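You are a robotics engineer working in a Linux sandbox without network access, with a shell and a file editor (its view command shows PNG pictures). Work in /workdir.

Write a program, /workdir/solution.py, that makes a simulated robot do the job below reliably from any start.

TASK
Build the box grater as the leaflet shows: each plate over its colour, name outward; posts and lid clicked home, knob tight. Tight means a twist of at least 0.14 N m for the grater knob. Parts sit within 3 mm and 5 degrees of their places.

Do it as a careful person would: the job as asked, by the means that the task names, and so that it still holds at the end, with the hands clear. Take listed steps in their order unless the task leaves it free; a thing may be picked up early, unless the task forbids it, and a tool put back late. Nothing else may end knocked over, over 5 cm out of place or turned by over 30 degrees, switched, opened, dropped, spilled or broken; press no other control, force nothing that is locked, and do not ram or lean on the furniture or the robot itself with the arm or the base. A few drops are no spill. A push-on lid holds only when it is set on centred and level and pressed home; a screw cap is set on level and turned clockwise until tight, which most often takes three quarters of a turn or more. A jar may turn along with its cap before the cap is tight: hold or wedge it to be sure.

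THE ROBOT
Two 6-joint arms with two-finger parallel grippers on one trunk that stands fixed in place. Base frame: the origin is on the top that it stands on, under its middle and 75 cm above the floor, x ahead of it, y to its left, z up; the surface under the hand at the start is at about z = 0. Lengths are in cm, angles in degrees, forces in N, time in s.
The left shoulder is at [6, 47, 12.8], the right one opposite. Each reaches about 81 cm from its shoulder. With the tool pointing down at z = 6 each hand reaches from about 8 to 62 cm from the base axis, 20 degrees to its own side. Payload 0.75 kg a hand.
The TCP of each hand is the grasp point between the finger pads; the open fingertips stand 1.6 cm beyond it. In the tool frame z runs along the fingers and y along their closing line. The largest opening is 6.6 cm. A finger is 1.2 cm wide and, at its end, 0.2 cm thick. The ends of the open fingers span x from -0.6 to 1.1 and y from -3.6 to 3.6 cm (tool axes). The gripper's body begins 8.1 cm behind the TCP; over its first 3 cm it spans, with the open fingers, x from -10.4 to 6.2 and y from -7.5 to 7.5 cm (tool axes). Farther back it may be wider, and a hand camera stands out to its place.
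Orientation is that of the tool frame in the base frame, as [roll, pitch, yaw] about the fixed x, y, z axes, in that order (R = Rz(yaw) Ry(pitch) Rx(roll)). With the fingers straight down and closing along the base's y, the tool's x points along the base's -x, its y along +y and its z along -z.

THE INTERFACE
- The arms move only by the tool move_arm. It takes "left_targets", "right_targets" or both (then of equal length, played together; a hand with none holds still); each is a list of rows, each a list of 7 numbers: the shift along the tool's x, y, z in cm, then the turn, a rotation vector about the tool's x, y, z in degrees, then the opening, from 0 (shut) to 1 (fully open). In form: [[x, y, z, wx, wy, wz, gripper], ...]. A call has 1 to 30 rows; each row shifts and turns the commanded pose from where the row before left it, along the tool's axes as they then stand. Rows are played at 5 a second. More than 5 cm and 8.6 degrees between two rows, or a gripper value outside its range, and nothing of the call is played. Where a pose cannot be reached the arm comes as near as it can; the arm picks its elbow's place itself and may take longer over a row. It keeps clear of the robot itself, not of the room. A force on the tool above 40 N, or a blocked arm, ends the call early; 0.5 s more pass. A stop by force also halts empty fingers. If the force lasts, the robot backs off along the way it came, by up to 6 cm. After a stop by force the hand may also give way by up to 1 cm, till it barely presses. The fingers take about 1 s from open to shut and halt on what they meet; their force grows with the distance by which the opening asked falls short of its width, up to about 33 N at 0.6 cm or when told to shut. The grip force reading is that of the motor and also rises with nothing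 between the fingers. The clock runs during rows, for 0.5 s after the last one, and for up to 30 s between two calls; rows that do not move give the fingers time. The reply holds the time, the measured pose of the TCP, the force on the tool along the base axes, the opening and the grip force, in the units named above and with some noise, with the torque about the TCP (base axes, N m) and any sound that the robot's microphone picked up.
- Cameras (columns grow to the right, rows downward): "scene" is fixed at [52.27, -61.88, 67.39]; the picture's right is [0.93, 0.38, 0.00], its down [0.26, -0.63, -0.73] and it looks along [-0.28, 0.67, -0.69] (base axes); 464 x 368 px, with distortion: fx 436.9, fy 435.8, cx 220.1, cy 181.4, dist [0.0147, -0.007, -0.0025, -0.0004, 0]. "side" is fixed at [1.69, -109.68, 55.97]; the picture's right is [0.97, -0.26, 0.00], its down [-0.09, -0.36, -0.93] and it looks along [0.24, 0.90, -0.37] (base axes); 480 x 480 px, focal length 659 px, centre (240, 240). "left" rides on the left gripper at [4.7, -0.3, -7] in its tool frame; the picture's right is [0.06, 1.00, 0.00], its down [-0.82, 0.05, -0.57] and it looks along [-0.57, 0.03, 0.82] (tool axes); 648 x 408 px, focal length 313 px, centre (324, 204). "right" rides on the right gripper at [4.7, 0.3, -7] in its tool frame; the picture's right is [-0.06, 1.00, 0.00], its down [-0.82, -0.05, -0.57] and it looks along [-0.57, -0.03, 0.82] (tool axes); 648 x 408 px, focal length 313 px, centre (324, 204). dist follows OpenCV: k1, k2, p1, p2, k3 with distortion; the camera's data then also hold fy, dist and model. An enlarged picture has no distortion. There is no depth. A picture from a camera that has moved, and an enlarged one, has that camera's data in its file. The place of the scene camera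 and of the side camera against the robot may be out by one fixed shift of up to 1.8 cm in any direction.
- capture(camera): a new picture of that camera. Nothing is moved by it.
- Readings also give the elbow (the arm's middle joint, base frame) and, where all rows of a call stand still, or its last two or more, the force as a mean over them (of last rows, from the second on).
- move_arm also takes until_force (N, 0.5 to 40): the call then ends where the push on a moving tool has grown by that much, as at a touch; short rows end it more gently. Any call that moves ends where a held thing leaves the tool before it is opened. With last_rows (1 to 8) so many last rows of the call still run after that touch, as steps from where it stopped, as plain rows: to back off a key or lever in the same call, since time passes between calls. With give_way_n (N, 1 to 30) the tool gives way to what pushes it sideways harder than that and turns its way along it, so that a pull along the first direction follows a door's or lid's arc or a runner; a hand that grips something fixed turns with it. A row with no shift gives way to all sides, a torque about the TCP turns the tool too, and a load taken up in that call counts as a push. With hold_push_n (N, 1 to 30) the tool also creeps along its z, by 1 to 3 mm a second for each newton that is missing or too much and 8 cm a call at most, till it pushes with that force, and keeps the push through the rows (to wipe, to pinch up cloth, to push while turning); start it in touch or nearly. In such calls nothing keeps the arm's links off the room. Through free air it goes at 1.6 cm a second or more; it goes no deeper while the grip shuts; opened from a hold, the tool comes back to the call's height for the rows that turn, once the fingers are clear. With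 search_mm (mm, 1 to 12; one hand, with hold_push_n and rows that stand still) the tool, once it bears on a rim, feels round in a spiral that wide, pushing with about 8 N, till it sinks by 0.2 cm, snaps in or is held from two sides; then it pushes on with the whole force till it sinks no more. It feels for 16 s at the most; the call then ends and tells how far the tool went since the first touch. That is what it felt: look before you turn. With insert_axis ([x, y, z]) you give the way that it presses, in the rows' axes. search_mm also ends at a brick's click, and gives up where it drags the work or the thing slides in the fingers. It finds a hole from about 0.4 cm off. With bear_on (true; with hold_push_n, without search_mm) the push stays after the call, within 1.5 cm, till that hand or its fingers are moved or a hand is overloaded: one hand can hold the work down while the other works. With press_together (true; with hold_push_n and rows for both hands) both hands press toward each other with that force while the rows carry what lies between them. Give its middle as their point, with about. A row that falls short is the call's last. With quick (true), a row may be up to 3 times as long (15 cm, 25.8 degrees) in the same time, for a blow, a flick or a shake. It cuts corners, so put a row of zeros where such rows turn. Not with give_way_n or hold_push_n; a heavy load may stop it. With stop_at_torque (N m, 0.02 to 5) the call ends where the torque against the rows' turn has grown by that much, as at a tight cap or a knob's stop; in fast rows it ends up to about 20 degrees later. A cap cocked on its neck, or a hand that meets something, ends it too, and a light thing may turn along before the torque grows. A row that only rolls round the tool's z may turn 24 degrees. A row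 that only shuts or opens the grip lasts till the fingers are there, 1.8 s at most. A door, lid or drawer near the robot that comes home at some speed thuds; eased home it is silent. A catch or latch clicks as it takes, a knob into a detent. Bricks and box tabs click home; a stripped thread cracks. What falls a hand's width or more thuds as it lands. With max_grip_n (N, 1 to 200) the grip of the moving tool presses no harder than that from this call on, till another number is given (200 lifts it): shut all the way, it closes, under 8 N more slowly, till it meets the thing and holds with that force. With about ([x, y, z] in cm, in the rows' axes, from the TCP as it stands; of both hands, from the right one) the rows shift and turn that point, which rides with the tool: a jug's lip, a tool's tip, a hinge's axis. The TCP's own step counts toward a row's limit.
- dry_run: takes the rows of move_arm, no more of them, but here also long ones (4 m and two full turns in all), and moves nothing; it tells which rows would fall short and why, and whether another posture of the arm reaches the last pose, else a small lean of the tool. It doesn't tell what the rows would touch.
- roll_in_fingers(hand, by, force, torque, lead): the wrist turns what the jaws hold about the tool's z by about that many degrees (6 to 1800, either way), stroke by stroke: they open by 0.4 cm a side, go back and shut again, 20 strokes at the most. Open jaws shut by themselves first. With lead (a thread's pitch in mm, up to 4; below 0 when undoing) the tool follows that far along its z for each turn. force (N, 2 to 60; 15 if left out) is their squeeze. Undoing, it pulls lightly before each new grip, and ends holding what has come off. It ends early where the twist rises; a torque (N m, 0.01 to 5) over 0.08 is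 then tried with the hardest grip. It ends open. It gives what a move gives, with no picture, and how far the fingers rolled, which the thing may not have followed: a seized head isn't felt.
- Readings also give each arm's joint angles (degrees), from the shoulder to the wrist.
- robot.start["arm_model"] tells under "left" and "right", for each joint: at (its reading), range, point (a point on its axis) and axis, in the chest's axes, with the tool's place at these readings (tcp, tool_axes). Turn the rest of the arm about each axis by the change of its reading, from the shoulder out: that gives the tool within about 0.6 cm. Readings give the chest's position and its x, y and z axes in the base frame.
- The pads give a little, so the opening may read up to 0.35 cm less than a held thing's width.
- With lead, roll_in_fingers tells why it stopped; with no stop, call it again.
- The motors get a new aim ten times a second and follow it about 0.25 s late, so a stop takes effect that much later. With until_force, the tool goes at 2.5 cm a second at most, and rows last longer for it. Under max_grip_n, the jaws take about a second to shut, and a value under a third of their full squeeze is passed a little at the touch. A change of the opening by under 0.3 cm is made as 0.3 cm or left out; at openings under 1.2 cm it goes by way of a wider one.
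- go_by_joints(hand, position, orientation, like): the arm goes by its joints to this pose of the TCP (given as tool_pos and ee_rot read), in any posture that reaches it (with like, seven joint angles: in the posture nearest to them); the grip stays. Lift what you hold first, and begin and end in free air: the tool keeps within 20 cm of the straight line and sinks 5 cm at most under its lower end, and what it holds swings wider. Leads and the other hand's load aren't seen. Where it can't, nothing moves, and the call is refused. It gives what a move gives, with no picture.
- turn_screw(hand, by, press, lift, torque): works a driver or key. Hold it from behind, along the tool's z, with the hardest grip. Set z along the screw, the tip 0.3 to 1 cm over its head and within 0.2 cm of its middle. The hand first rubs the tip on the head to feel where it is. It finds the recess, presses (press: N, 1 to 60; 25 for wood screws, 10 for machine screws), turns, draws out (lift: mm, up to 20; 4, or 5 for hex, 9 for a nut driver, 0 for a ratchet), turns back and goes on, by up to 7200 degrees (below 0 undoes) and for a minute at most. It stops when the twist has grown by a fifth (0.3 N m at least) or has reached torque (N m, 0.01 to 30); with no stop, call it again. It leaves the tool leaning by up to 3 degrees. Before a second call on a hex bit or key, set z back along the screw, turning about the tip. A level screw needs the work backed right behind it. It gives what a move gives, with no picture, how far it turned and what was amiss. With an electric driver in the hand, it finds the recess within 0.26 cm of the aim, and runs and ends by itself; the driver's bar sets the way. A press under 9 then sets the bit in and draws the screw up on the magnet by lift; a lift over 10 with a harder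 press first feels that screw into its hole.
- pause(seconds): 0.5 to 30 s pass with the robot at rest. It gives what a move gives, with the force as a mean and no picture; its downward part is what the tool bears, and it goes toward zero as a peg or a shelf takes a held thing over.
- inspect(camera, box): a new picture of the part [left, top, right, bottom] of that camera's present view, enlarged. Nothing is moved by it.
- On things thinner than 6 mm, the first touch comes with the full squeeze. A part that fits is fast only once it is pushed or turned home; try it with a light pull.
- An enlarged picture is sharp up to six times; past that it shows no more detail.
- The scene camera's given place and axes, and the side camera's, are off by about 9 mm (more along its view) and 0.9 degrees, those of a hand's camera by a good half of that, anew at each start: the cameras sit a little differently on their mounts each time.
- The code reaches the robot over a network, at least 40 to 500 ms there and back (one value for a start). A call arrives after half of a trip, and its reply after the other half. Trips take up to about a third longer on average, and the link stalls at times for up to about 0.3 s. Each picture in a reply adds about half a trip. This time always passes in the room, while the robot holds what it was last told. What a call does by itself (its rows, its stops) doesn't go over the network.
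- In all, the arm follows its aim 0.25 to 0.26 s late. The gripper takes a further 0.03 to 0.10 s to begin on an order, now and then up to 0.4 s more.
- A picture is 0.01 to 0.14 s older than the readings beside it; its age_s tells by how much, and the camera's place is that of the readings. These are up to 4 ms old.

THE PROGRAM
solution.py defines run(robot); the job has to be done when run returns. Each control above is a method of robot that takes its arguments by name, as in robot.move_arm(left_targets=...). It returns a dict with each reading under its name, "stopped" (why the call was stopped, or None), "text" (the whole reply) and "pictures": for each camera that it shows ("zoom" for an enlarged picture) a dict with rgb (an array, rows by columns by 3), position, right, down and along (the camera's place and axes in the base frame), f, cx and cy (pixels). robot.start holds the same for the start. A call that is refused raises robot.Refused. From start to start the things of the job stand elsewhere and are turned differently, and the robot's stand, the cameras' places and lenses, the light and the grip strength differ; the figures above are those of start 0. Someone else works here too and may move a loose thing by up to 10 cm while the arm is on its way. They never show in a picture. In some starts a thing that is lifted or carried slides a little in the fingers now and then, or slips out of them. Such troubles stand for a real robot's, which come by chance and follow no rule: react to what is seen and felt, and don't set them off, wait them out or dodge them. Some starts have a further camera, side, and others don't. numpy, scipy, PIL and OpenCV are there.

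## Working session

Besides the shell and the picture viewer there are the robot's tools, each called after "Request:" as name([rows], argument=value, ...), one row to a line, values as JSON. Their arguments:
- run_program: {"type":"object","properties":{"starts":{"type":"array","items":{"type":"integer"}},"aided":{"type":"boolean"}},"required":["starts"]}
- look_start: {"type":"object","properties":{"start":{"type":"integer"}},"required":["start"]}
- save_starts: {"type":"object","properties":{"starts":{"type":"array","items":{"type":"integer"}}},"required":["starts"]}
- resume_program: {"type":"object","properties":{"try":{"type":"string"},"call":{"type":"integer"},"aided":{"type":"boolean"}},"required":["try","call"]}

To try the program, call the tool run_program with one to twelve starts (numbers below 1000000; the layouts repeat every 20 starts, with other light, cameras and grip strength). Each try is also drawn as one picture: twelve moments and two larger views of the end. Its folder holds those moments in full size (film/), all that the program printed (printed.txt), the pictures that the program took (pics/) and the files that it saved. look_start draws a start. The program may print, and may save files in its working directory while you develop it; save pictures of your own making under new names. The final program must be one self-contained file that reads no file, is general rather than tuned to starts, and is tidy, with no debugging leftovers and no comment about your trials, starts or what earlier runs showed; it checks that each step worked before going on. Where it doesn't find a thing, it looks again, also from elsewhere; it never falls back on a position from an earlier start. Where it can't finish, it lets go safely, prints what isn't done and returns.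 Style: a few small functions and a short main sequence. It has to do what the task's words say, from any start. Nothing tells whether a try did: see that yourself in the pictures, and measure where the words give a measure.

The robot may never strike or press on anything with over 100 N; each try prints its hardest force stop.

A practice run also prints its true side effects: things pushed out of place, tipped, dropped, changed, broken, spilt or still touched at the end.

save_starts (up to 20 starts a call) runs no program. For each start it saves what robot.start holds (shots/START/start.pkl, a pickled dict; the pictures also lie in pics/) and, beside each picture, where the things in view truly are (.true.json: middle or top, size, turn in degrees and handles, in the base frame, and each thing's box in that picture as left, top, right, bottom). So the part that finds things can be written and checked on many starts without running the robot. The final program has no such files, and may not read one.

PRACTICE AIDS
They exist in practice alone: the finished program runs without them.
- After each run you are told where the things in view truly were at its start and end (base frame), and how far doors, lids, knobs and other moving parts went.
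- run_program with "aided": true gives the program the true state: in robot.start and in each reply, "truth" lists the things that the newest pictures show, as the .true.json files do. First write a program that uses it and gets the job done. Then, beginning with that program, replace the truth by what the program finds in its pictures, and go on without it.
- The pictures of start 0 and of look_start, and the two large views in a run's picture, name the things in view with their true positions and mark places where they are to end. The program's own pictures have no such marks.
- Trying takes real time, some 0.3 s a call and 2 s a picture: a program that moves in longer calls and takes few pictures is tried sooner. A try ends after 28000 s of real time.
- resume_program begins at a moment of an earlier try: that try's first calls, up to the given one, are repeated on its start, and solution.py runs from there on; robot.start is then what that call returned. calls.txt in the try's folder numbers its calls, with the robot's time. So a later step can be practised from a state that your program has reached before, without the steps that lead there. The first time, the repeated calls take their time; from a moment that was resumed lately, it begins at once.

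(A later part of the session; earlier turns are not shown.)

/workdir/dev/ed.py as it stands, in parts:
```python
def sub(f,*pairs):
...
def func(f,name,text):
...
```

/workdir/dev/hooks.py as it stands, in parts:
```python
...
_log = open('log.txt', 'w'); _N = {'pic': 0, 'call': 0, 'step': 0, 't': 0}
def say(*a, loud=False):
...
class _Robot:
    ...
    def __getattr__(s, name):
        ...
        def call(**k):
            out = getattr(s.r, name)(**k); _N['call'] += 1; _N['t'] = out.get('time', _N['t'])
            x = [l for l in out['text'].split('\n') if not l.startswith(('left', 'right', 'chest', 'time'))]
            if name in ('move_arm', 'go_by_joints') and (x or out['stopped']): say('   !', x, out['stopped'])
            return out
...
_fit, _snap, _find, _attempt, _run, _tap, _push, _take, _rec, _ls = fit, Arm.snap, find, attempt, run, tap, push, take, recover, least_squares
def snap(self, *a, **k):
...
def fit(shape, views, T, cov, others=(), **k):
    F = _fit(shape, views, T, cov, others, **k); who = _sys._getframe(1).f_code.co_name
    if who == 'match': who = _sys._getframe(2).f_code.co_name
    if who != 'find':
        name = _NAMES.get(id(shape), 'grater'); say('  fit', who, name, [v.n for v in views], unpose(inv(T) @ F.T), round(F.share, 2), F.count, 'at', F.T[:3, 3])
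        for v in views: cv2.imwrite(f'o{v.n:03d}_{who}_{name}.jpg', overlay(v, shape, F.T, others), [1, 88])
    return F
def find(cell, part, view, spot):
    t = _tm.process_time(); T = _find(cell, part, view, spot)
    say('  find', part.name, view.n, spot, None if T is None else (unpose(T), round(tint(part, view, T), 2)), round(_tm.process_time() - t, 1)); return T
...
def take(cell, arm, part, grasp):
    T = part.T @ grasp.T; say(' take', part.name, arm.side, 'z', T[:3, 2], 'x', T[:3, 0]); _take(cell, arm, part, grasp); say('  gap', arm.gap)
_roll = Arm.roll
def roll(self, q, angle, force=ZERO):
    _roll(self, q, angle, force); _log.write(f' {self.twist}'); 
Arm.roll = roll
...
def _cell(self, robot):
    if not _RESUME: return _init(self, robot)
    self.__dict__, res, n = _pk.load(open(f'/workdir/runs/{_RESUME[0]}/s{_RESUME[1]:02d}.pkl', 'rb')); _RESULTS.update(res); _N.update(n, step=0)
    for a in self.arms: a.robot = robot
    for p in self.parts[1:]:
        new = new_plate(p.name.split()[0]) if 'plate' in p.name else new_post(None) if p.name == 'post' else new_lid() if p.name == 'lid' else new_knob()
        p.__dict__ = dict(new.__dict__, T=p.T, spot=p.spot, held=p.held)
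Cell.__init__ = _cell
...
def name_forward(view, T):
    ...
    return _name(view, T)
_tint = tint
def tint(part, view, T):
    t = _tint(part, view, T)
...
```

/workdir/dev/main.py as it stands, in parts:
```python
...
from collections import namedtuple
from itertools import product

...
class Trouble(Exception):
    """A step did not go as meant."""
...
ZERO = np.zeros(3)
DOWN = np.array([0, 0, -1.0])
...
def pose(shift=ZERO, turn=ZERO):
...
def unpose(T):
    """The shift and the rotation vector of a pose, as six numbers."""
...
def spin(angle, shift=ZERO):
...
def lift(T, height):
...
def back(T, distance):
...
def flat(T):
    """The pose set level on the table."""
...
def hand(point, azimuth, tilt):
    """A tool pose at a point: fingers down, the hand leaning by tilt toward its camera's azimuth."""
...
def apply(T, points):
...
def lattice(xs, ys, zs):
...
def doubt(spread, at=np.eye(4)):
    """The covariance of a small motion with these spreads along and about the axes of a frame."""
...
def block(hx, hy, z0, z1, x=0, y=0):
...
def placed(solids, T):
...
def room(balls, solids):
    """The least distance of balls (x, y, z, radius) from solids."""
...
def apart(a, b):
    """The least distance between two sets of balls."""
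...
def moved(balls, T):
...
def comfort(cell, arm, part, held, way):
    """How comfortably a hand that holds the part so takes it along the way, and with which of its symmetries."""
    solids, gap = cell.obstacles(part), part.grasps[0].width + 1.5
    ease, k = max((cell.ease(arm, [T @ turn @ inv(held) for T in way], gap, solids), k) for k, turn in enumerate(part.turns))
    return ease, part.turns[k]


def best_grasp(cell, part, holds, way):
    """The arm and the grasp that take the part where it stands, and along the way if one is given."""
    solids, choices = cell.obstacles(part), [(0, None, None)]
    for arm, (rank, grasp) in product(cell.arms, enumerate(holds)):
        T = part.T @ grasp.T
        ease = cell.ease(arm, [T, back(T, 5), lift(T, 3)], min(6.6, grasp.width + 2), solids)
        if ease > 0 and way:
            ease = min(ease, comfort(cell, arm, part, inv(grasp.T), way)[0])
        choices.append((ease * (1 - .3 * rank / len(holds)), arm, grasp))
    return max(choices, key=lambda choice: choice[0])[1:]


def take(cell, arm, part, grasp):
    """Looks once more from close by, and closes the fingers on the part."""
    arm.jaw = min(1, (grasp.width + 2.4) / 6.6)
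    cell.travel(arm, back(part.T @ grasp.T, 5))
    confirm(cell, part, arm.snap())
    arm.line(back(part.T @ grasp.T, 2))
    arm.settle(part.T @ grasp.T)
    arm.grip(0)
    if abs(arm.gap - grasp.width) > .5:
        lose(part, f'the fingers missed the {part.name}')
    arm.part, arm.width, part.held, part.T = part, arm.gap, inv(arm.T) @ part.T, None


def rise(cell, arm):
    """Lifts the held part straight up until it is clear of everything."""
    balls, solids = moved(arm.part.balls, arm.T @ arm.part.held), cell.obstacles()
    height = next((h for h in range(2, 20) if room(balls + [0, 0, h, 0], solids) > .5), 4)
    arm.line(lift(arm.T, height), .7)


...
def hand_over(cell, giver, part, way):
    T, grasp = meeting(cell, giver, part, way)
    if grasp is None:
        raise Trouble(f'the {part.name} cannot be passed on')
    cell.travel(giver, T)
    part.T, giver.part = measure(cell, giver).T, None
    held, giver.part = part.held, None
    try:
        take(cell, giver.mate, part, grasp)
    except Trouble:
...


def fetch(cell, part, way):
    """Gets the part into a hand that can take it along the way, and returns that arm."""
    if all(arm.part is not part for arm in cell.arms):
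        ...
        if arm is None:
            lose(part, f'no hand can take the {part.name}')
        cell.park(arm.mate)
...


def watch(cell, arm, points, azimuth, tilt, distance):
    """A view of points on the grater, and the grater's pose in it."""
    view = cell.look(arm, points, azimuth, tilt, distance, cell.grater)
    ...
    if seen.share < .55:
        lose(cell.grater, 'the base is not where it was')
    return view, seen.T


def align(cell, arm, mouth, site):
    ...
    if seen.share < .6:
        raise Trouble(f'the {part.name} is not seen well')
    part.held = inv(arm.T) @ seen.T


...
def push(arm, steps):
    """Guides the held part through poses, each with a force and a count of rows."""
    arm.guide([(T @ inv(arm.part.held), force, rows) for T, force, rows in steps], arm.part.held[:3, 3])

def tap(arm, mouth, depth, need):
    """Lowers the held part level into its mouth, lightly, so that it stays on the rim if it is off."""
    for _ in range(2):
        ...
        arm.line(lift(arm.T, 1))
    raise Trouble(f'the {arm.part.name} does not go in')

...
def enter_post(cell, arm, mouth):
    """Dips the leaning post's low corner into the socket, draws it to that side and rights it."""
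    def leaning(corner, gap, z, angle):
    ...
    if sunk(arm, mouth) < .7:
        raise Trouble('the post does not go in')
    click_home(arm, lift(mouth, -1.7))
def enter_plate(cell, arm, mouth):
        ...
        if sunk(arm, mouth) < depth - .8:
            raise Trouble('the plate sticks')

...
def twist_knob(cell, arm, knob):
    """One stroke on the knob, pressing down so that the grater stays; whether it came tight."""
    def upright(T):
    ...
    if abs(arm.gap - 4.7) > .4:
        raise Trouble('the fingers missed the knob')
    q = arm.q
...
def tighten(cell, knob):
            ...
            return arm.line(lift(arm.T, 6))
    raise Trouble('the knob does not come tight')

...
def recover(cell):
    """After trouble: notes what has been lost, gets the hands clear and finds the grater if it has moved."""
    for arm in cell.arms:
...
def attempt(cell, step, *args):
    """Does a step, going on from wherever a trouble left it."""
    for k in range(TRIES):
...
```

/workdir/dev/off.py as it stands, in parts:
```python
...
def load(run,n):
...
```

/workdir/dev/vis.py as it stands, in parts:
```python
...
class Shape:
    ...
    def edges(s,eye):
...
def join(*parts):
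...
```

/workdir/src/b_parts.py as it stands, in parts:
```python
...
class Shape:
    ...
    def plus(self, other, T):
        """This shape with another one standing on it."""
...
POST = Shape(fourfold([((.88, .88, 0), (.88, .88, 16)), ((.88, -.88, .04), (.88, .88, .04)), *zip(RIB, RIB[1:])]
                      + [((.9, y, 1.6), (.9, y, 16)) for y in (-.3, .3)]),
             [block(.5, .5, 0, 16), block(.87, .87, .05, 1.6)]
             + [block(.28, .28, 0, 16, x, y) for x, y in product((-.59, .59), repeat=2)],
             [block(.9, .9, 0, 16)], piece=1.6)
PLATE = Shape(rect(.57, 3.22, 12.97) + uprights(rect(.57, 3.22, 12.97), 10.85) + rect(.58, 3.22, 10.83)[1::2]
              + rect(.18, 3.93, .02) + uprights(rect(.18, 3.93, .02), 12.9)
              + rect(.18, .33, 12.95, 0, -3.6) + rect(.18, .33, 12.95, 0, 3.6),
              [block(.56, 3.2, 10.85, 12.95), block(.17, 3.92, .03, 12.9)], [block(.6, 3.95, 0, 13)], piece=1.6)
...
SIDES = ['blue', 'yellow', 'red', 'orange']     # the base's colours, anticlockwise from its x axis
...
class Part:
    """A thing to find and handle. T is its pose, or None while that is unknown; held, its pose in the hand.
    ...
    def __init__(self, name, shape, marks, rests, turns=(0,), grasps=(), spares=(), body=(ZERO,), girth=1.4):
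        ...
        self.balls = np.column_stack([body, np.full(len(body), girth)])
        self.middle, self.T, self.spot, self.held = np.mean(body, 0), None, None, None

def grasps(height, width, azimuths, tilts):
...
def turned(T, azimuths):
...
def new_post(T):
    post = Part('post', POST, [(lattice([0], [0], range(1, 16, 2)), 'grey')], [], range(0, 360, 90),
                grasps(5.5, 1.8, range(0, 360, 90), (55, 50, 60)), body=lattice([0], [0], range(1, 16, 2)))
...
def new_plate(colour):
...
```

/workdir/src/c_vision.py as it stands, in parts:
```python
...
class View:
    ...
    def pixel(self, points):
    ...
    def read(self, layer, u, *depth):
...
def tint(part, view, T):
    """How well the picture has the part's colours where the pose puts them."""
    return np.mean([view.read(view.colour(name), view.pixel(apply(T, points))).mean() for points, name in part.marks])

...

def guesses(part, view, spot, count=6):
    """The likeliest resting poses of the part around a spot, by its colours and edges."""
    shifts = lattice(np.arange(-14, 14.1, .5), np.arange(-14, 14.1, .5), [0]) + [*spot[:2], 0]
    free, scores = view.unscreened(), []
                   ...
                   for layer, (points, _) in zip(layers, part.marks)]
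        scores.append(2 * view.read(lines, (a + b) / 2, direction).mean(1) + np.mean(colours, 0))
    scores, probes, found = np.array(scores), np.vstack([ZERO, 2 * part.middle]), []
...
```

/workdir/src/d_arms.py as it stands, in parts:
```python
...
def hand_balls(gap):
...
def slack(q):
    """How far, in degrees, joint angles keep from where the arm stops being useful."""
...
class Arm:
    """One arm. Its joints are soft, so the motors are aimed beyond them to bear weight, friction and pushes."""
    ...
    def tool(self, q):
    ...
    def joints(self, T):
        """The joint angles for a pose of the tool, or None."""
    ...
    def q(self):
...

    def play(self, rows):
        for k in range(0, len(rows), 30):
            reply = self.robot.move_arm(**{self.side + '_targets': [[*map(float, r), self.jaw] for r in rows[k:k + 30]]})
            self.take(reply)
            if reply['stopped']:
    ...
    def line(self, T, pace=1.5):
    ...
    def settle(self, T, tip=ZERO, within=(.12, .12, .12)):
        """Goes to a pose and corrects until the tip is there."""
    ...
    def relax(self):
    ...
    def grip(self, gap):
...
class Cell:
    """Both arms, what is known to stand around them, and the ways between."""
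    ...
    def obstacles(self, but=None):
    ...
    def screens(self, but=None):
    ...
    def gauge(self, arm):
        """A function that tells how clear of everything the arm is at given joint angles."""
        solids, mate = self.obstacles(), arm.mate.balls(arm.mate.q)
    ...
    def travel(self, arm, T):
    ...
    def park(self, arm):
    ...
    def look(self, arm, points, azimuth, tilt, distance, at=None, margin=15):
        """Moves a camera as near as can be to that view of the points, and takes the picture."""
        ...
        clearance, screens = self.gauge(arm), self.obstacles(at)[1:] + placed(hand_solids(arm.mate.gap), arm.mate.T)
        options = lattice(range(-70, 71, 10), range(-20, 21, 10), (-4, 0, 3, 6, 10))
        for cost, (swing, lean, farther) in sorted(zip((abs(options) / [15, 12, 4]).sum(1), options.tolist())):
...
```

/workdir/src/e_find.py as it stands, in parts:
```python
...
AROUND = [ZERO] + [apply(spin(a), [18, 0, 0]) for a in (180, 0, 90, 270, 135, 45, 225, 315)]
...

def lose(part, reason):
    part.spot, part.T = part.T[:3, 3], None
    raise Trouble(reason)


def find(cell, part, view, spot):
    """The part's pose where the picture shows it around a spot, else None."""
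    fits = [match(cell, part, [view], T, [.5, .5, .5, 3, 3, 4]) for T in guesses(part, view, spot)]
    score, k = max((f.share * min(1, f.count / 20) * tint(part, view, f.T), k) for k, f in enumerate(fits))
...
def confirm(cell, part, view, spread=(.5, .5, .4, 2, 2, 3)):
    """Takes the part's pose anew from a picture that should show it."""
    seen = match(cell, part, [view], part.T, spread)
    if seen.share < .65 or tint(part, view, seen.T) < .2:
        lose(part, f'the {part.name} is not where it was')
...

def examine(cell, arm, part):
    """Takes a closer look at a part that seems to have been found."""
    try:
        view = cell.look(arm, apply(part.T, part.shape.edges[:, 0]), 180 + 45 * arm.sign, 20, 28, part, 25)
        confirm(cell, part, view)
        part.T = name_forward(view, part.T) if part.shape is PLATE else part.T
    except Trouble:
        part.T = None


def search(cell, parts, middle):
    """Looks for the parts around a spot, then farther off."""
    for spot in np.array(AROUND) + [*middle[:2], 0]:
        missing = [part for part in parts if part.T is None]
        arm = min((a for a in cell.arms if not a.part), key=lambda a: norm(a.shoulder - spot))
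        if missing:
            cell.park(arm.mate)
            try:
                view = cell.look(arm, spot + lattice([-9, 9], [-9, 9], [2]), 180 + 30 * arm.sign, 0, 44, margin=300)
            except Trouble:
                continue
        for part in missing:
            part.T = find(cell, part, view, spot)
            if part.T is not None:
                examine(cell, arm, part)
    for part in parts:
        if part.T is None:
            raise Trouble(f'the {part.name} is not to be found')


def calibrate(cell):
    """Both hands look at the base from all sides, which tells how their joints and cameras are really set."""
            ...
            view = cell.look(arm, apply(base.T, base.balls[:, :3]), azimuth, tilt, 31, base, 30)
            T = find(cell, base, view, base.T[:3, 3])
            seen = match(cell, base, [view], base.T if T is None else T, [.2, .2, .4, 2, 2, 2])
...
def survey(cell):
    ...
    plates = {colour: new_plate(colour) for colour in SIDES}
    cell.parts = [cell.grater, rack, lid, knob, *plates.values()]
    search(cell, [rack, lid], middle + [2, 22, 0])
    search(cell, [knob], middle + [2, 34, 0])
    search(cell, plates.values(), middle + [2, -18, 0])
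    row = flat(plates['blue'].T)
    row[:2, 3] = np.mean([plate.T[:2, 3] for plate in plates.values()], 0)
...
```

View /workdir/dev/m1.png

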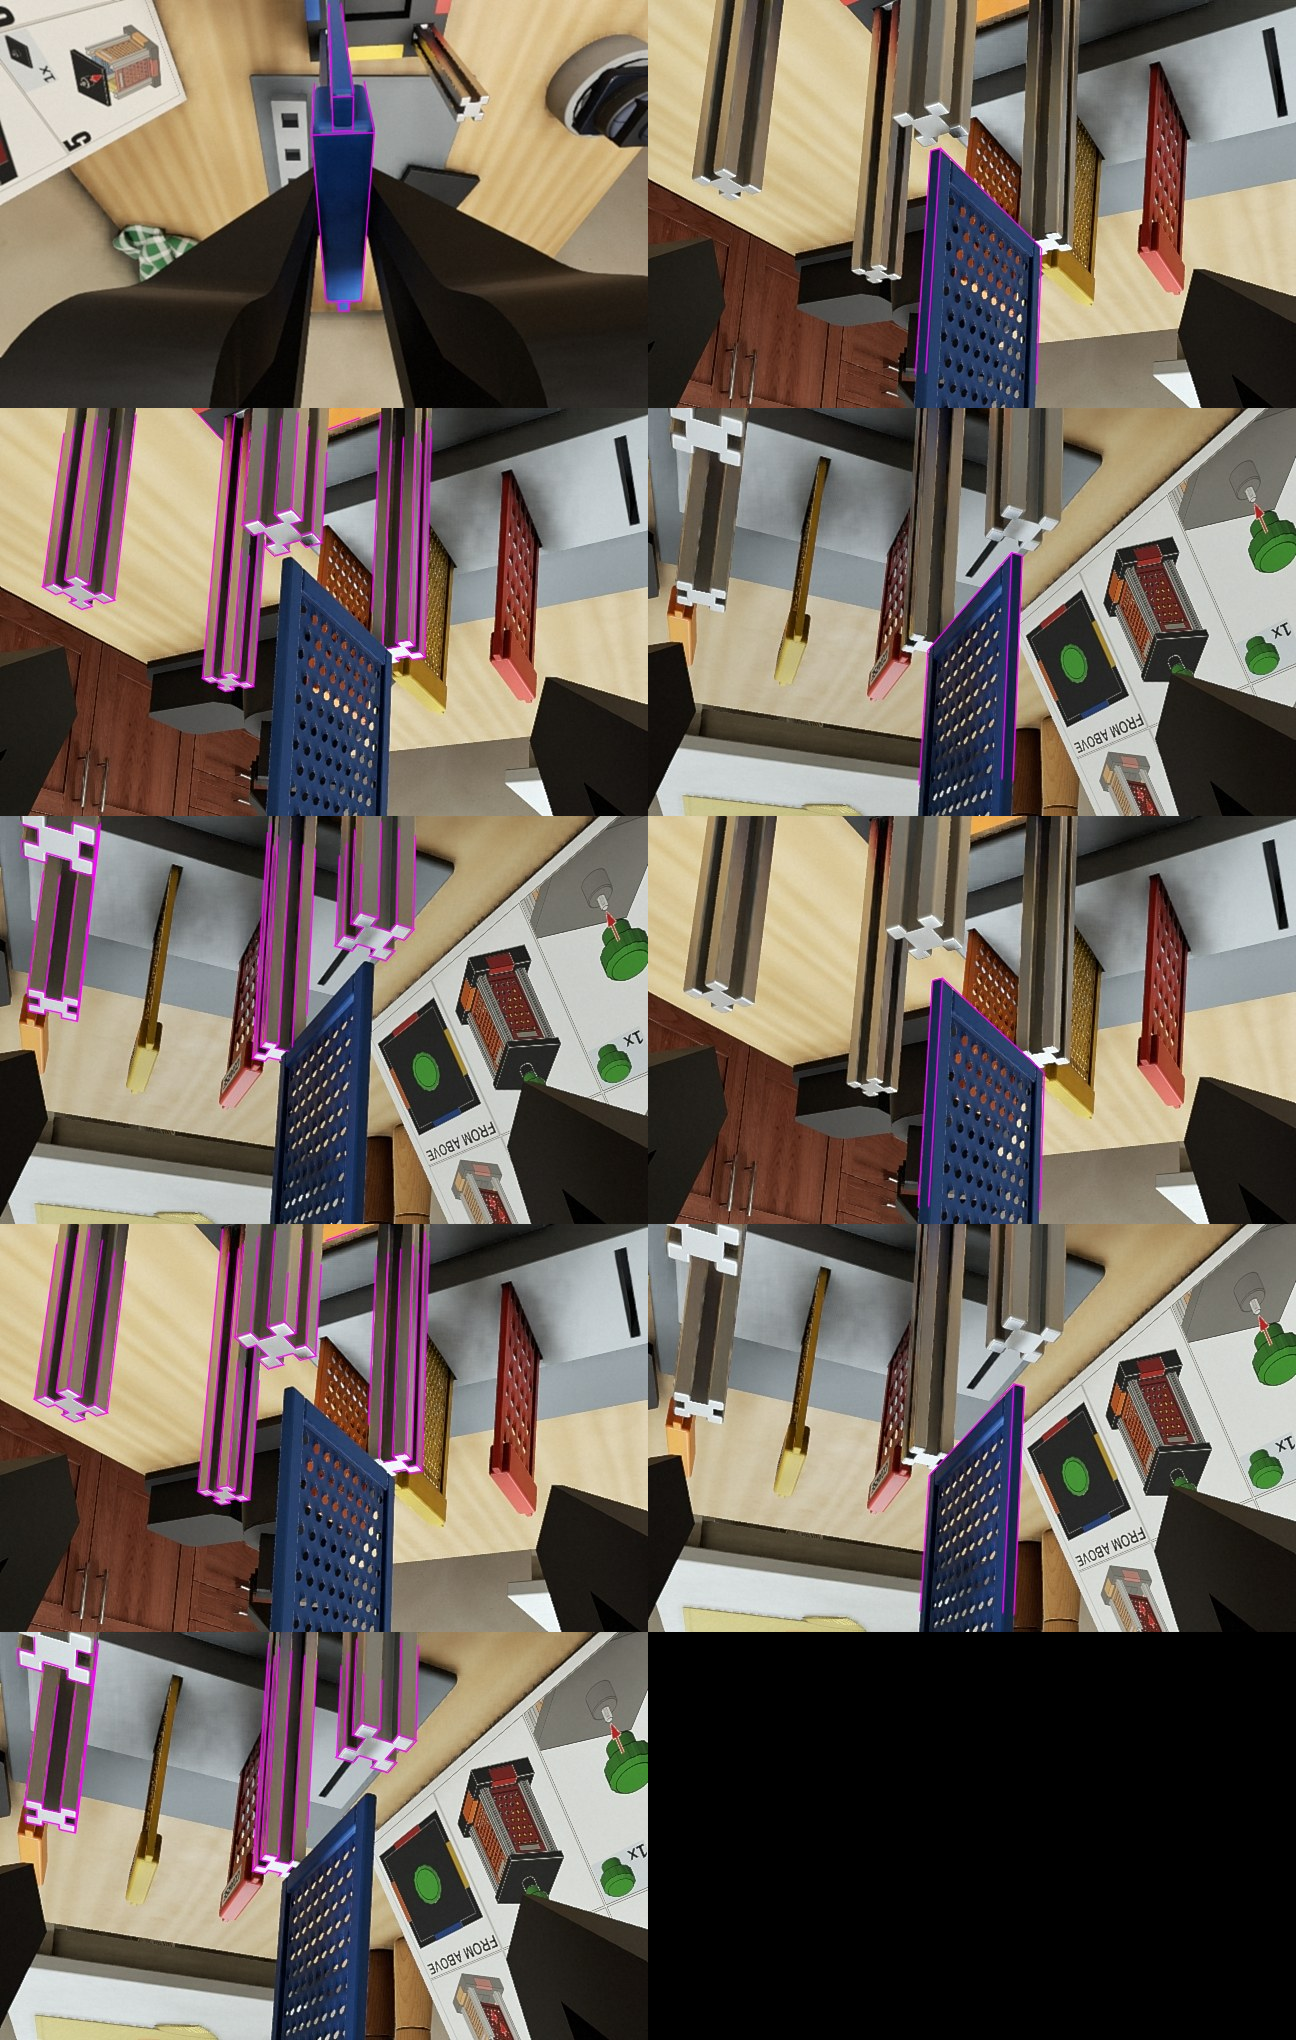

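```bash
cd /workdir; for d in runs/040*; do echo $d $(stat -c '%y' $d/v001.pkl | cut -c12-19) $(stat -c '%y' $d/log.txt | cut -c12-19) $(stat -c '%y' $d/film.png | cut -c12-19); done; cd runs/040_start9; for f in s*.pkl; do echo -n "$f $(stat -c '%y' $f | cut -c12-19); "; done; grep STEP log.txt | tr '\n' ';'; python3 - <<'EOF'
import pickle
d=pickle.load(open('/workdir/shots/1/start.pkl','rb')); print(d['arm_model']['right']['range'])
EOF
```

```text
runs/040_start0 01:53:45 01:57:30 00:00:00
runs/040_start2 01:53:43 01:59:51 00:00:00
runs/040_start3 01:53:44 02:02:45 00:00:00
runs/040_start9 01:53:42 02:20:48 00:00:00
s01.pkl 01:53:33; s02.pkl 01:56:00; s03.pkl 01:57:33; s04.pkl 01:58:48; s05.pkl 01:59:54; s06.pkl 02:00:48; s07.pkl 02:01:47; s08.pkl 02:04:24; s09.pkl 02:05:41; s10.pkl 02:07:17; s11.pkl 02:09:17; s12.pkl 02:10:46; s13.pkl 02:12:08; [0 0s] STEP 1 find_base ;[30 93s] STEP 2 survey ;[59 156s] STEP 3 install post;[83 205s] STEP 4 install post;[109 259s] STEP 5 install post;[133 307s] STEP 6 install post;[157 355s] STEP 7 install blue plate;[226 482s] STEP 8 install orange plate;[256 542s] STEP 9 install yellow plate;[290 606s] STEP 10 install red plate;[342 696s] STEP 11 install lid;[380 762s] STEP 12 install knob;[421 837s] STEP 13 tighten knob;[[-175.0, 175.0], [-104.0, 70.0], [0.0, 0.0], [2.0, 178.0], [-175.0, 175.0], [-105.0, 126.0], [-175.0, 175.0]]
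```

```bash
cd /workdir; cat > /tmp/e.py <<'EOF'
import sys; sys.path.insert(0,'/workdir/dev')
from ed import *
sub('c',"def guesses(part, view, spot, count=6):","def guesses(part, view, spot, reach, count):",
"lattice(np.arange(-14, 14.1, .5), np.arange(-14, 14.1, .5), [0])","lattice(*[np.arange(-reach, reach + .1, .5)] * 2, [0])")
sub('b',"self.middle, self.T, self.spot, self.held = np.mean(body, 0), None, None, None","self.middle, self.T, self.last, self.held = np.mean(body, 0), None, None, None")
sub('d',"range(-70, 71, 10), range(-20, 21, 10), (-4, 0, 3, 6, 10))","range(-90, 91, 10), range(-40, 21, 10), (-4, 0, 3, 6, 10))",
"""    def play(self, rows):
        for k in range(0, len(rows), 30):
            reply = self.robot.move_arm(**{self.side + '_targets': [[*map(float, r), self.jaw] for r in rows[k:k + 30]]})
""","""    def play(self, rows, **how):
        for k in range(0, len(rows), 30):
            targets = [[*map(float, row), self.jaw] for row in rows[k:k + 30]]
            reply = self.robot.move_arm(**{self.side + '_targets': targets}, **how)
""")
func('d','roll','''
    def roll(self, angle, pace, **how):
        """Turns the last joint alone to an angle, so many degrees a row."""
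        turn = angle - self.aim[5]
        rows = int(abs(turn) / pace) + 1
        self.play([[0, 0, 0, 0, 0, self.sign * turn / rows]] * rows, **how)
        self.aim[5] = angle
''')
func('e','lose','''
def lose(part, reason):
    part.last, part.T = part.T, None
    raise Trouble(reason)
''')
sub('e',"def find(cell, part, view, spot):","def find(cell, part, view, spot, reach=14, count=6):","guesses(part, view, spot)]","guesses(part, view, spot, reach, count)]",
"if seen.share < .65 or tint(part, view, seen.T) < .2:","if seen.share < .65:","T = find(cell, base, view, base.T[:3, 3])","T = find(cell, base, view, base.T[:3, 3], 5, 2)",
"""    search(cell, plates.values(), middle + [2, -18, 0])
""","""    cell.boards = [block(40, 20, 0, 2.8, middle[0], middle[1] - 28)]      # the plates' feet are hidden in their rack
    search(cell, plates.values(), middle + [2, -18, 0])
""","""    cell.parts = [cell.grater, rack, lid, knob, *plates.values()]
""","""    cell.parts, cell.boards = [cell.grater, rack, lid, knob, *plates.values()], []
""","""def calibrate(cell):""",'''def find_again(cell, part):
    """Looks for a part that has gone missing, first where it was."""
    part.T = part.last
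    examine(cell, free_arm(cell, part.T[:3, 3]), part)
    search(cell, [part], part.last[:3, 3])


def calibrate(cell):''',
"""def examine(cell""",'''def free_arm(cell, spot):
    """The nearest empty hand; the other one makes room for it."""
    arm = min((a for a in cell.arms if not a.part), key=lambda a: norm(a.shoulder - spot))
    cell.park(arm.mate)
    return arm


def examine(cell''')
func('e','search','''
def search(cell, parts, middle):
    """Looks for the parts around a spot, then farther off."""
    for spot in np.array(AROUND) + [*middle[:2], 0]:
        missing = [part for part in parts if part.T is None]
        if not missing:
            return
        arm = free_arm(cell, spot)
        with suppress(Trouble):
            view = cell.look(arm, spot + lattice([-9, 9], [-9, 9], [2]), 180 + 30 * arm.sign, 0, 44, margin=300)
            for part in missing:
                part.T = find(cell, part, view, spot)
                if part.T is not None:
                    examine(cell, arm, part)
    for part in parts:
        if part.T is None:
            raise Trouble(f'the {part.name} is not to be found')
''')
func('e','examine','''
def examine(cell, arm, part):
    """Takes a closer look at a part that seems to have been found."""
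    with suppress(Trouble):
        view = cell.look(arm, apply(part.T, part.shape.edges[:, 0]), 180 + 45 * arm.sign, 20, 28, part, 25)
        confirm(cell, part, view)
        part.T = name_forward(view, part.T) if part.shape is PLATE else part.T
''')
sub('a',"from itertools import product","from contextlib import suppress\nfrom itertools import product")
sub('b',"""    post = Part('post', POST, [(lattice([0], [0], range(1, 16, 2)), 'grey')], [], range(0, 360, 90),""",
"""    post = Part('post', POST, [], turned(pose([0, 0, .8]), range(0, 90, 10)), range(0, 360, 90),""")
sub('c',"""    return np.mean([view.read(view.colour(name), view.pixel(apply(T, points))).mean() for points, name in part.marks])""",
"""    return np.mean([view.read(view.colour(name), view.pixel(apply(T, points))).mean() for points, name in part.marks] or .5)""",
"np.mean(colours, 0))","np.mean(colours or [0], 0))")
EOF
python3 /tmp/e.py
cat > src/f_job.py <<'EOF'
# ---------------------------------------------------------------- handling

def comfort(cell, arm, part, held, way):
    """How comfortably a hand that holds the part so takes it along the way, and with which of its symmetries."""
    solids, gap = cell.obstacles(part), min(6.6, part.grasps[0].width + 1.5)
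    ease, k = max((cell.ease(arm, [T @ turn @ inv(held) for T in way], gap, solids), k) for k, turn in enumerate(part.turns))
    return ease, part.turns[k]


def best_grasp(cell, part, holds, way):
    """The arm and the grasp that take the part where it stands, and along the way if one is given."""
    solids, choices = cell.obstacles(part), [(0, None, None)]
    for arm, (rank, grasp) in product(cell.arms, enumerate(holds)):
        T = part.T @ grasp.T
        ease = cell.ease(arm, [T, back(T, 5), lift(T, 3)], min(6.6, grasp.width + 2), solids)
        if ease > 0 and way:
            ease = min(ease, comfort(cell, arm, part, inv(grasp.T), way)[0])
        choices.append((ease * (1 - .3 * rank / len(holds)), arm, grasp))
    return max(choices, key=lambda choice: choice[0])[1:]


def take(cell, arm, part, grasp):
    """Looks once more from close by, and closes the fingers on the part."""
    arm.jaw = min(1, (grasp.width + 2.4) / 6.6)
    cell.travel(arm, back(part.T @ grasp.T, 5))
    confirm(cell, part, arm.snap())
    arm.line(back(part.T @ grasp.T, 2))
    arm.settle(part.T @ grasp.T, within=.18)
    arm.grip(0)
    if abs(arm.gap - grasp.width) > .5:
        lose(part, f'the fingers missed the {part.name}')
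    arm.part, arm.width, part.held, part.T = part, arm.gap, inv(arm.T) @ part.T, None


def rise(cell, arm):
    """Lifts the held part straight up until it is clear of everything."""
    balls, solids = moved(arm.part.balls, arm.T @ arm.part.held), cell.obstacles()
    height = next((h for h in range(2, 20) if room(balls + [0, 0, h, 0], solids) > .5), 4)
    arm.line(lift(arm.T, height), .7)


def release(arm):
    part, arm.part = arm.part, None
    part.T = arm.T @ part.held
    arm.relax()
    arm.grip(arm.gap + 2.2)
    arm.line(back(arm.T, 5))


def held_fit(cell, arm, views, spread):
    """Fits the held part to the views; it may have slid or pivoted between the fingers."""
    part = arm.part
    fits = [fit(part.shape, views, arm.T @ part.held, doubt(np.hypot(spread, slid), inv(part.held)), cell.screens())
            for slid in (0, [.8, 0, .8, 1, 8, 1])]
    seen = fits[int(fits[1].share > fits[0].share + .08)]
    if seen.share < .55:
        raise Trouble(f'the {part.name} is not seen well')
    part.held = inv(arm.T) @ seen.T


def measure(cell, arm):
    held_fit(cell, arm, [arm.snap()], [.25, .08, .25, .5, 2, .5])


def meeting(cell, giver, part, way):
    """Where the part can pass to the other hand: the giver's pose there, and the taker's grasp."""
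    taker, solids, best = giver.mate, cell.obstacles(), (0, None, None)
    load = moved(hand_balls(giver.gap), inv(part.held))
    holds = [(min(comfort(cell, taker, part, inv(g.T), way)[0], apart(load, moved(hand_balls(g.width + 2), g.T)) + 1), g)
             for g in part.grasps]
    for point, azimuth, tilt, roll in product(lattice([30, 38], [-6, 6], [30]), (-30, 0, 30), (30, 60, 90), range(0, 360, 45)):
        T = hand(point, azimuth - 90 * giver.sign, tilt) @ spin(roll)
        given = cell.ease(giver, [T], giver.gap, solids)
        for ease, grasp in holds:
            if min(given, ease) > best[0]:
                G = T @ part.held @ grasp.T
                ease = min(given, ease, cell.ease(taker, [G, back(G, 5)], 6.6, solids))
                best = (ease, T, grasp) if ease > best[0] else best
    return best[1:]


def hand_over(cell, giver, part, way):
    T, grasp = meeting(cell, giver, part, way)
    if grasp is None:
        raise Trouble(f'the {part.name} cannot be passed on')
    cell.travel(giver, T)
    measure(cell, giver)
    part.T, giver.part = giver.T @ part.held, None
    try:
        take(cell, giver.mate, part, grasp)
    except Trouble:
        giver.part, part.T = part, None
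        raise
    giver.grip(giver.gap + 2.2)
    giver.line(back(giver.T, 6))
    cell.park(giver)


def fetch(cell, part, way):
    """Gets the part into a hand that can take it along the way, and returns that arm."""
    if part.T is not None:
        arm, grasp = best_grasp(cell, part, part.grasps, way)
        if arm is None:
            arm, grasp = best_grasp(cell, part, part.spares + part.grasps, None)
        if arm is None:
            lose(part, f'no hand can take the {part.name}')
        cell.park(arm.mate)
        take(cell, arm, part, grasp)
        rise(cell, arm)
    arm = next(arm for arm in cell.arms if arm.part is part)
    if comfort(cell, arm, part, part.held, way)[0] > -.3:
        return arm
    hand_over(cell, arm, part, way)
    return arm.mate


def watch(cell, arm, points, azimuth, tilt, distance):
    """A view of points on the grater, and the grater's pose in it."""
    view = cell.look(arm, points, azimuth, tilt, distance, cell.grater)
    load = placed(arm.mate.part.shape.solids, arm.mate.T @ arm.mate.part.held) if arm.mate.part else []
    seen = fit(cell.grater.shape, [view], cell.grater.T, doubt([.3, .3, .1, .3, .3, 1.5]), load)
    if seen.share < .55:
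        lose(cell.grater, 'the base is not where it was')
    return view, seen.T


def align(cell, arm, mouth, site):
    """The other hand's camera measures where the grater stands and how the held part hangs over it."""
    grater = cell.grater
    sights = [watch(cell, arm.mate, apply(grater.T @ mouth, site.points), azimuth, site.tilt, site.distance)
              for azimuth in {'left': (60, 130), 'right': (300, 215)}[arm.mate.side]]
    grater.T = flat(sights[0][1])
    for view, T in sights:
        view.C = grater.T @ inv(T) @ view.C
    held_fit(cell, arm, [view for view, _ in sights], [.3, .18, .3, .7, 2.5, .7])
    cell.park(arm.mate)


# ---------------------------------------------------------------- joining

def sunk(arm, mouth):
    return mouth[2, 3] - (arm.T @ arm.part.held)[2, 3]


def push(arm, steps):
    """Guides the held part through poses, each with a force and a count of rows."""
    arm.guide([(T @ inv(arm.part.held), force, rows) for T, force, rows in steps], arm.part.held[:3, 3])


def tap(arm, mouth, depth, need):
    """Lowers the held part level into its mouth, lightly, so that it stays on the rim if it is off."""
    for _ in range(3):
        arm.settle(lift(mouth, .3) @ inv(arm.part.held), arm.part.held[:3, 3], (.08, .08, .27))
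        push(arm, [(lift(mouth, -.1), ZERO, 1), (lift(mouth, -depth), ZERO, 1)])
        if sunk(arm, mouth) > need:
            return
        arm.line(lift(mouth, .6) @ inv(arm.part.held))
    raise Trouble(f'the {arm.part.name} does not go in')


def press(arm, T, tip):
    """Presses down at the tip, harder step by step, until the click is heard."""
    with suppress(Trouble):
        for force in (10, 16, 21, 25, 29):
            if not arm.clicked:
                arm.guide([(T, force * DOWN, 3)], tip)


def enter_post(cell, arm, mouth):
    """Dips the leaning post's low corner into the socket, draws it to that side and rights it."""
    def leaning(corner, gap, z, angle):
        return mouth @ pose(corner * (.95 - gap) + [0, 0, z], np.cross(corner, DOWN) * angle) @ pose(-.9 * corner) @ inv(held)

    held, solids = arm.part.held, cell.obstacles()
    corner = max(lattice([-1, 1], [-1, 1], [0]), key=lambda c: cell.ease(arm, [leaning(c, 0, z, 12) for z in (-.8, 1)], 1.8, solids))
    tip, side = apply(held, .9 * corner), mouth[:3, :3] @ corner
    arm.settle(leaning(corner, .3, .35, 11), tip, (.15, .15, .3))
    arm.guide([(leaning(corner, .3, -.3, 11), 1.5 * DOWN, 4), (leaning(corner, -.08, -.45, 11), .7 * side + DOWN, 5),
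               (leaning(corner, 0, -.7, 3), .3 * side + 1.5 * DOWN, 5), (leaning(corner, .05, -1.2, 0), 3 * DOWN, 4)], tip)
    if sunk(arm, mouth) < .7:
        raise Trouble('the post does not go in')
    press(arm, lift(mouth, -1.7) @ inv(held), held[:3, 3])


def enter_plate(cell, arm, mouth):
    tap(arm, mouth, .8, .5)
    for depth, force, rows in (2.5, 0, 4), (7, 0, 6), (13, 0, 8), (14.6, 2, 4):
        push(arm, [(lift(mouth, -depth), force * DOWN, rows)])
        if sunk(arm, mouth) < depth - .8:
            raise Trouble('the plate sticks')


def enter_lid(cell, arm, mouth):
    tap(arm, mouth, .8, .35)
    press(arm, lift(mouth, -.9) @ inv(arm.part.held), arm.part.held[:3, 3])


def enter_knob(cell, arm, mouth):
    tap(arm, mouth, .7, .22)
    push(arm, [(lift(mouth, -.8), 4 * DOWN, 2)])


def click_home(cell, part, seat):
    """Where the part slid in the fingers before it clicked, presses on its top with the shut fingers."""
    if any(arm.clicked for arm in cell.arms):
        return
    top, solids = apply(cell.grater.T @ seat, [0, 0, part.shape.edges[..., 2].max()]), cell.obstacles(part)
    poses = [(arm, back(hand(top, azimuth, tilt), 1.6)) for tilt in (0, 20) for arm in cell.arms for azimuth in range(0, 360, 45)]
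    arm, T = max(poses, key=lambda p: cell.ease(p[0], [p[1], lift(p[1], 3)], .1, solids))
    cell.park(arm.mate)
    arm.jaw = 0.0
    cell.travel(arm, lift(T, 3))
    arm.settle(lift(T, .7))
    press(arm, T, np.array([0, 0, 1.6]))
    arm.line(lift(T, 4))
    if not arm.clicked:
        raise Trouble(f'the {part.name} does not click')


def twist_knob(cell, arm, knob):
    """One stroke on the knob, pressing down so that the grater stays; whether it came tight."""
    arm.roll(-168, 23)
    confirm(cell, knob, arm.snap(), [.3, .3, .1, .3, .3, .01])
    T = arm.tool(np.r_[arm.joints(hand(knob.T[:3, 3] + [0, 0, 3], 180, 0))[:5], -168])
    arm.settle(T)
    arm.grip(0)
    if abs(arm.gap - 4.7) > .4:
        lose(knob, 'the fingers missed the knob')
    arm.guide([(arm.T, 8 * DOWN, 2)])
    twists = []
    try:
        arm.roll(168, 12, stop_at_torque=.25)
    except Trouble:
        arm.guide([(arm.T, 8 * DOWN, 2)])
        while len(twists) < 8 and arm.aim[5] < 168 and sum(twist > .5 for twist in twists) < 2:
            arm.roll(arm.aim[5] + 5, 5)
            twists.append(arm.twist)
    arm.relax()
    arm.grip(6.6)
    return sum(twist > .5 for twist in twists) > 1


def tighten(cell, knob, seat):
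    arm = cell.right
    cell.park(arm.mate)
    arm.jaw = 1.0
    cell.travel(arm, hand(knob.T[:3, 3] + [0, 0, 7], 235, 0))
    if not any(twist_knob(cell, arm, knob) for _ in range(10)):
        raise Trouble('the knob does not come tight')
    arm.line(lift(arm.T, 4))


# How a part goes in and is made fast, how deep its seat lies under its mouth, and how the other hand looks at that.
Site = namedtuple('Site', 'enter fasten depth points tilt distance')
POST_SITE = Site(enter_post, click_home, 1.6, np.vstack([lattice([-3, 3], [-3, 3], [0, 3]), [0, 0, 9]]), 25, 23)
PLATE_SITE = Site(enter_plate, None, 14.4, lattice([-1, 1], [-5, 5], [-2, 6]), 45, 22)
LID_SITE = Site(enter_lid, click_home, .75, lattice([-6, 6], [-6, 6], [-5, 3]), 30, 25)
KNOB_SITE = Site(enter_knob, tighten, .4, lattice([-4, 4], [-4, 4], [-3, 4]), 45, 18)


def seated(cell, part, seat):
    return part.T is not None and norm(apply(part.T, part.middle) - apply(cell.grater.T @ seat, part.middle)) < 1.5


def insert(cell, part, seat, site):
    grater = cell.grater
    way = [lift(grater.T @ seat, h) for h in (0, site.depth / 2, site.depth + 3)]
    arm = fetch(cell, part, way)
    mouth = lift(seat, site.depth) @ comfort(cell, arm, part, part.held, way)[1]
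    if norm(unpose(inv(arm.T @ part.held) @ grater.T @ mouth) / [1, 1, 1, 5, 5, 5]) > 4:
        cell.park(arm.mate)
        cell.travel(arm, lift(grater.T @ mouth, 3) @ inv(part.held))
    measure(cell, arm)
    arm.line(lift(grater.T @ mouth, 1) @ inv(part.held))
    align(cell, arm, mouth, site)
    cell.left.clicked = cell.right.clicked = False
    site.enter(cell, arm, grater.T @ mouth)
    release(arm)
    confirm(cell, part, arm.snap())


def install(cell, part, seat, site):
    """Puts the part into its seat on the grater, sees that it is there, and makes it fast."""
    if part.T is None and all(arm.part is not part for arm in cell.arms):
        find_again(cell, part)
    if not seated(cell, part, seat):
        insert(cell, part, seat, site)
    if not seated(cell, part, seat):
        raise Trouble(f'the {part.name} is not in its place')
    if site.fasten:
        site.fasten(cell, part, seat)
    cell.parts.remove(part)
    cell.grater.shape = cell.grater.shape.plus(part.shape, seat)


# ---------------------------------------------------------------- the job

TRIES = 10
POST_SEATS = [pose([x, y, 1.4]) for y, x in product((-4.5, 4.5), repeat=2)]
PLATE_SEATS = {colour: spin(90 * SIDES.index(colour)) @ pose([4.5, 0, 3]) for colour in ('blue', 'orange', 'yellow', 'red')}


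def handiness(arm, B):
    """How well, in degrees of the joints, the arm reaches the plates' grooves and the knob on a base that stands so."""
    holds = [grasp.T for grasp in new_plate('red').grasps]
    tasks = [[[lift(B @ seat @ T, h) for h in (0, 17.4)] for T in holds] for seat in PLATE_SEATS.values()]
    tasks.append([[hand(B[:3, 3] + [0, 0, z], 235, 0) for z in (22.5, 28)]])
    return min(max(min(slack(arm.joints(T)) for T in way) for way in ways) for ways in tasks)


def place_base(cell):
    """Slides and turns the base a little, if the arm could not reach all its sides."""
    base, arm, solids = cell.grater, cell.right, cell.obstacles(cell.grater)
    places = [(pose([x, y, 0]) @ base.T @ spin(a), np.hypot(x, y) + a / 8)
              for x, y, a in product(range(-3, 4), (0, -.7, -1.4, -2.1), range(0, 29, 7))]
    if handiness(arm, base.T) > 4:
        return
    goal = max((p for p in places if not p[1] or room(moved(base.balls, p[0]), cell.boards) > -.6),
               key=lambda p: min(8, handiness(arm, p[0])) - .3 * p[1])[0]
    grasp = max(base.grasps, key=lambda g: cell.ease(arm, [B @ g.T for B in (base.T, lift(base.T, 5), goal)], 6, solids))
    cell.park(arm.mate)
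    take(cell, arm, base, grasp)
    arm.line(lift(goal, .1) @ inv(base.held), .5)
    arm.settle(goal @ inv(base.held), base.held[:3, 3], .3)
    release(arm)
    base.last, base.T = flat(base.T), None
    find_again(cell, base)
    base.T = flat(base.T)


def recover(cell):
    """After trouble: notes what has been lost, gets the hands clear and finds the grater if it has moved."""
    for arm in cell.arms:
        part = arm.part
        if part and arm.gap < arm.width - .5:
            part.last, arm.part = arm.T @ part.held, None
        if arm.part is cell.grater:
            release(arm)
        elif arm.part:
            rise(cell, arm)
        elif cell.gauge(arm)(arm.q) < 1 or arm.jaw == 0:
            arm.grip(max(arm.gap + 2, 4))
            arm.line(back(arm.T, 5))
    if cell.grater.T is None and cell.boards:
        find_again(cell, cell.grater)
        cell.grater.T = flat(cell.grater.T)


def attempt(cell, step, *args):
    """Does a step, going on from wherever a trouble left it."""
    for k in range(TRIES):
        try:
            if k:
                recover(cell)
            return step(cell, *args)
        except (Trouble, cell.left.robot.Refused) as trouble:
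            reason = trouble
    raise Trouble(reason)


def build(cell):
    attempt(cell, find_base)
    posts, plates, lid, knob = attempt(cell, survey)
    attempt(cell, place_base)
    for post, seat in zip(posts, POST_SEATS):
        attempt(cell, install, post, seat, POST_SITE)
    for colour, seat in PLATE_SEATS.items():
        attempt(cell, install, plates[colour], seat, PLATE_SITE)
    attempt(cell, install, lid, pose([0, 0, 16.65]), LID_SITE)
    attempt(cell, install, knob, pose([0, 0, 20.55]), KNOB_SITE)


def run(robot):
    cell = Cell(robot)
    try:
        build(cell)
        print('The grater is built.')
    except Trouble as trouble:
        print(f'Stopped, as {trouble}. Not done:', ', '.join(part.name for part in cell.parts[1:]) or 'everything')
    for arm in cell.arms:
        with suppress(Trouble, robot.Refused):
            cell.park(arm)
EOF
python3 - <<'EOF'
import sys; sys.path.insert(0,'/workdir/dev')
from ed import *
sub('/workdir/dev/hooks.py',"def find(cell, part, view, spot):\n    t = _tm.process_time(); T = _find(cell, part, view, spot)","def find(cell, part, view, spot, *a):\n    t = _tm.process_time(); T = _find(cell, part, view, spot, *a)",
"""def roll(self, q, angle, force=ZERO):
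    _roll(self, q, angle, force); _log.write(f' {self.twist}'); ""","""def roll(self, angle, pace, **how):
    try: _roll(self, angle, pace, **how)
    finally: say('  roll', round(self.q[5]), self.twist, self.T[:3, 3])""","spot=p.spot","last=p.last",
"if who == 'match': who = _sys._getframe(2).f_code.co_name","if who in ('match', 'held_fit'): who = _sys._getframe(2).f_code.co_name",
"say('  gap', arm.gap)","say('  gap', arm.gap, 'grip', _N.get(arm.side))",
"            x = [l for l in out['text'].split('\\n') if not l.startswith(('left', 'right', 'chest', 'time'))]",
"            for a in ('left', 'right'): _N[a] = out.get(a + '_gripper_force', _N.get(a))\n            x = [l[:100] for l in out['text'].split('\\n') if not l.startswith(('left', 'right', 'chest', 'time', 'stops so'))]",
"say('   !', x, out['stopped'])","say('   !', x)",
"_tint = tint\n","""_guide = Arm.guide
def guide(self, steps, tip=ZERO):
    try: _guide(self, steps, tip)
    finally:
        if _sys._getframe(1).f_code.co_name in ('press', 'enter_post'): say('  guide', steps[-1][1][2], apply(self.T, tip) - apply(steps[-1][0], tip))
Arm.guide = guide
_tint = tint
""")
EOF
python3 dev/build.py hooks tries=5; cat > /tmp/t.py <<'EOF'
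import sys; sys.path.insert(0,'/workdir/dev')
from off import *
class Rb: start=pickle.load(open('/workdir/shots/1/start.pkl','rb'))
cell=Cell(Rb); R=cell.right
for x,y,a in [(31,-12,0),(26,-12,0),(26.7,-11.5,4),(26,-7,0),(31,-7,0),(31.8,-5.8,2),(33.4,-6.2,1),(26.2,-.8,-1),(26,-2,0),(31,-2,0)]:
    B=spin(a,[x,y,0]); best=max(((min(8,handiness(R,pose([dx,dy,0])@B@spin(d)))-.3*(np.hypot(dx,dy)+d/8),dx,dy,d) for dx,dy,d in product(range(-3,4),(0,-.7,-1.4,-2.1),range(0,29,7)))) if handiness(R,B)<4 else None
    print(x,y,a,round(handiness(R,B),1),best, best and handiness(R,pose([*best[1:3],0])@B@spin(best[3])))
EOF
time python3 /tmp/t.py
```

```text
1321 lines
31 -12 0 20.4 None None
26 -12 0 14.3 None None
26.7 -11.5 4 14.2 None None
26 -7 0 1.8 (np.float64(7.37), 0, -2.1, 0) 9.553113211498669
31 -7 0 8.3 None None
31.8 -5.8 2 -5.8 (np.float64(7.58), 0, -1.4, 0) 10.222307298588674
33.4 -6.2 1 -99 (np.float64(7.483860483977442), -1, -1.4, 0) 10.912444069146702
26.2 -0.8 -1 -99 (np.float64(-1.304561148235615), 1, -2.1, 28) 0.4432210527411655
26 -2 0 -99 (np.float64(2.439338892118162), 3, -2.1, 21) 4.325428897534195
31 -2 0 -99 (np.float64(2.6679288975341953), -2, -2.1, 21) 4.325428897534195
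real	0m3.951s
user	0m3.982s
sys	0m0.068s
```

```bash
cd /workdir; python3 - <<'EOF'
import sys; sys.path.insert(0,'/workdir/dev')
from ed import *
sub('f',"product(range(-3, 4), (0, -.7, -1.4, -2.1), range(0, 29, 7))","product(range(-3, 4), np.arange(0, -3.6, -.5), range(0, 29, 7))")
EOF
python3 dev/build.py hooks tries=5
```

```text
1321 lines
```

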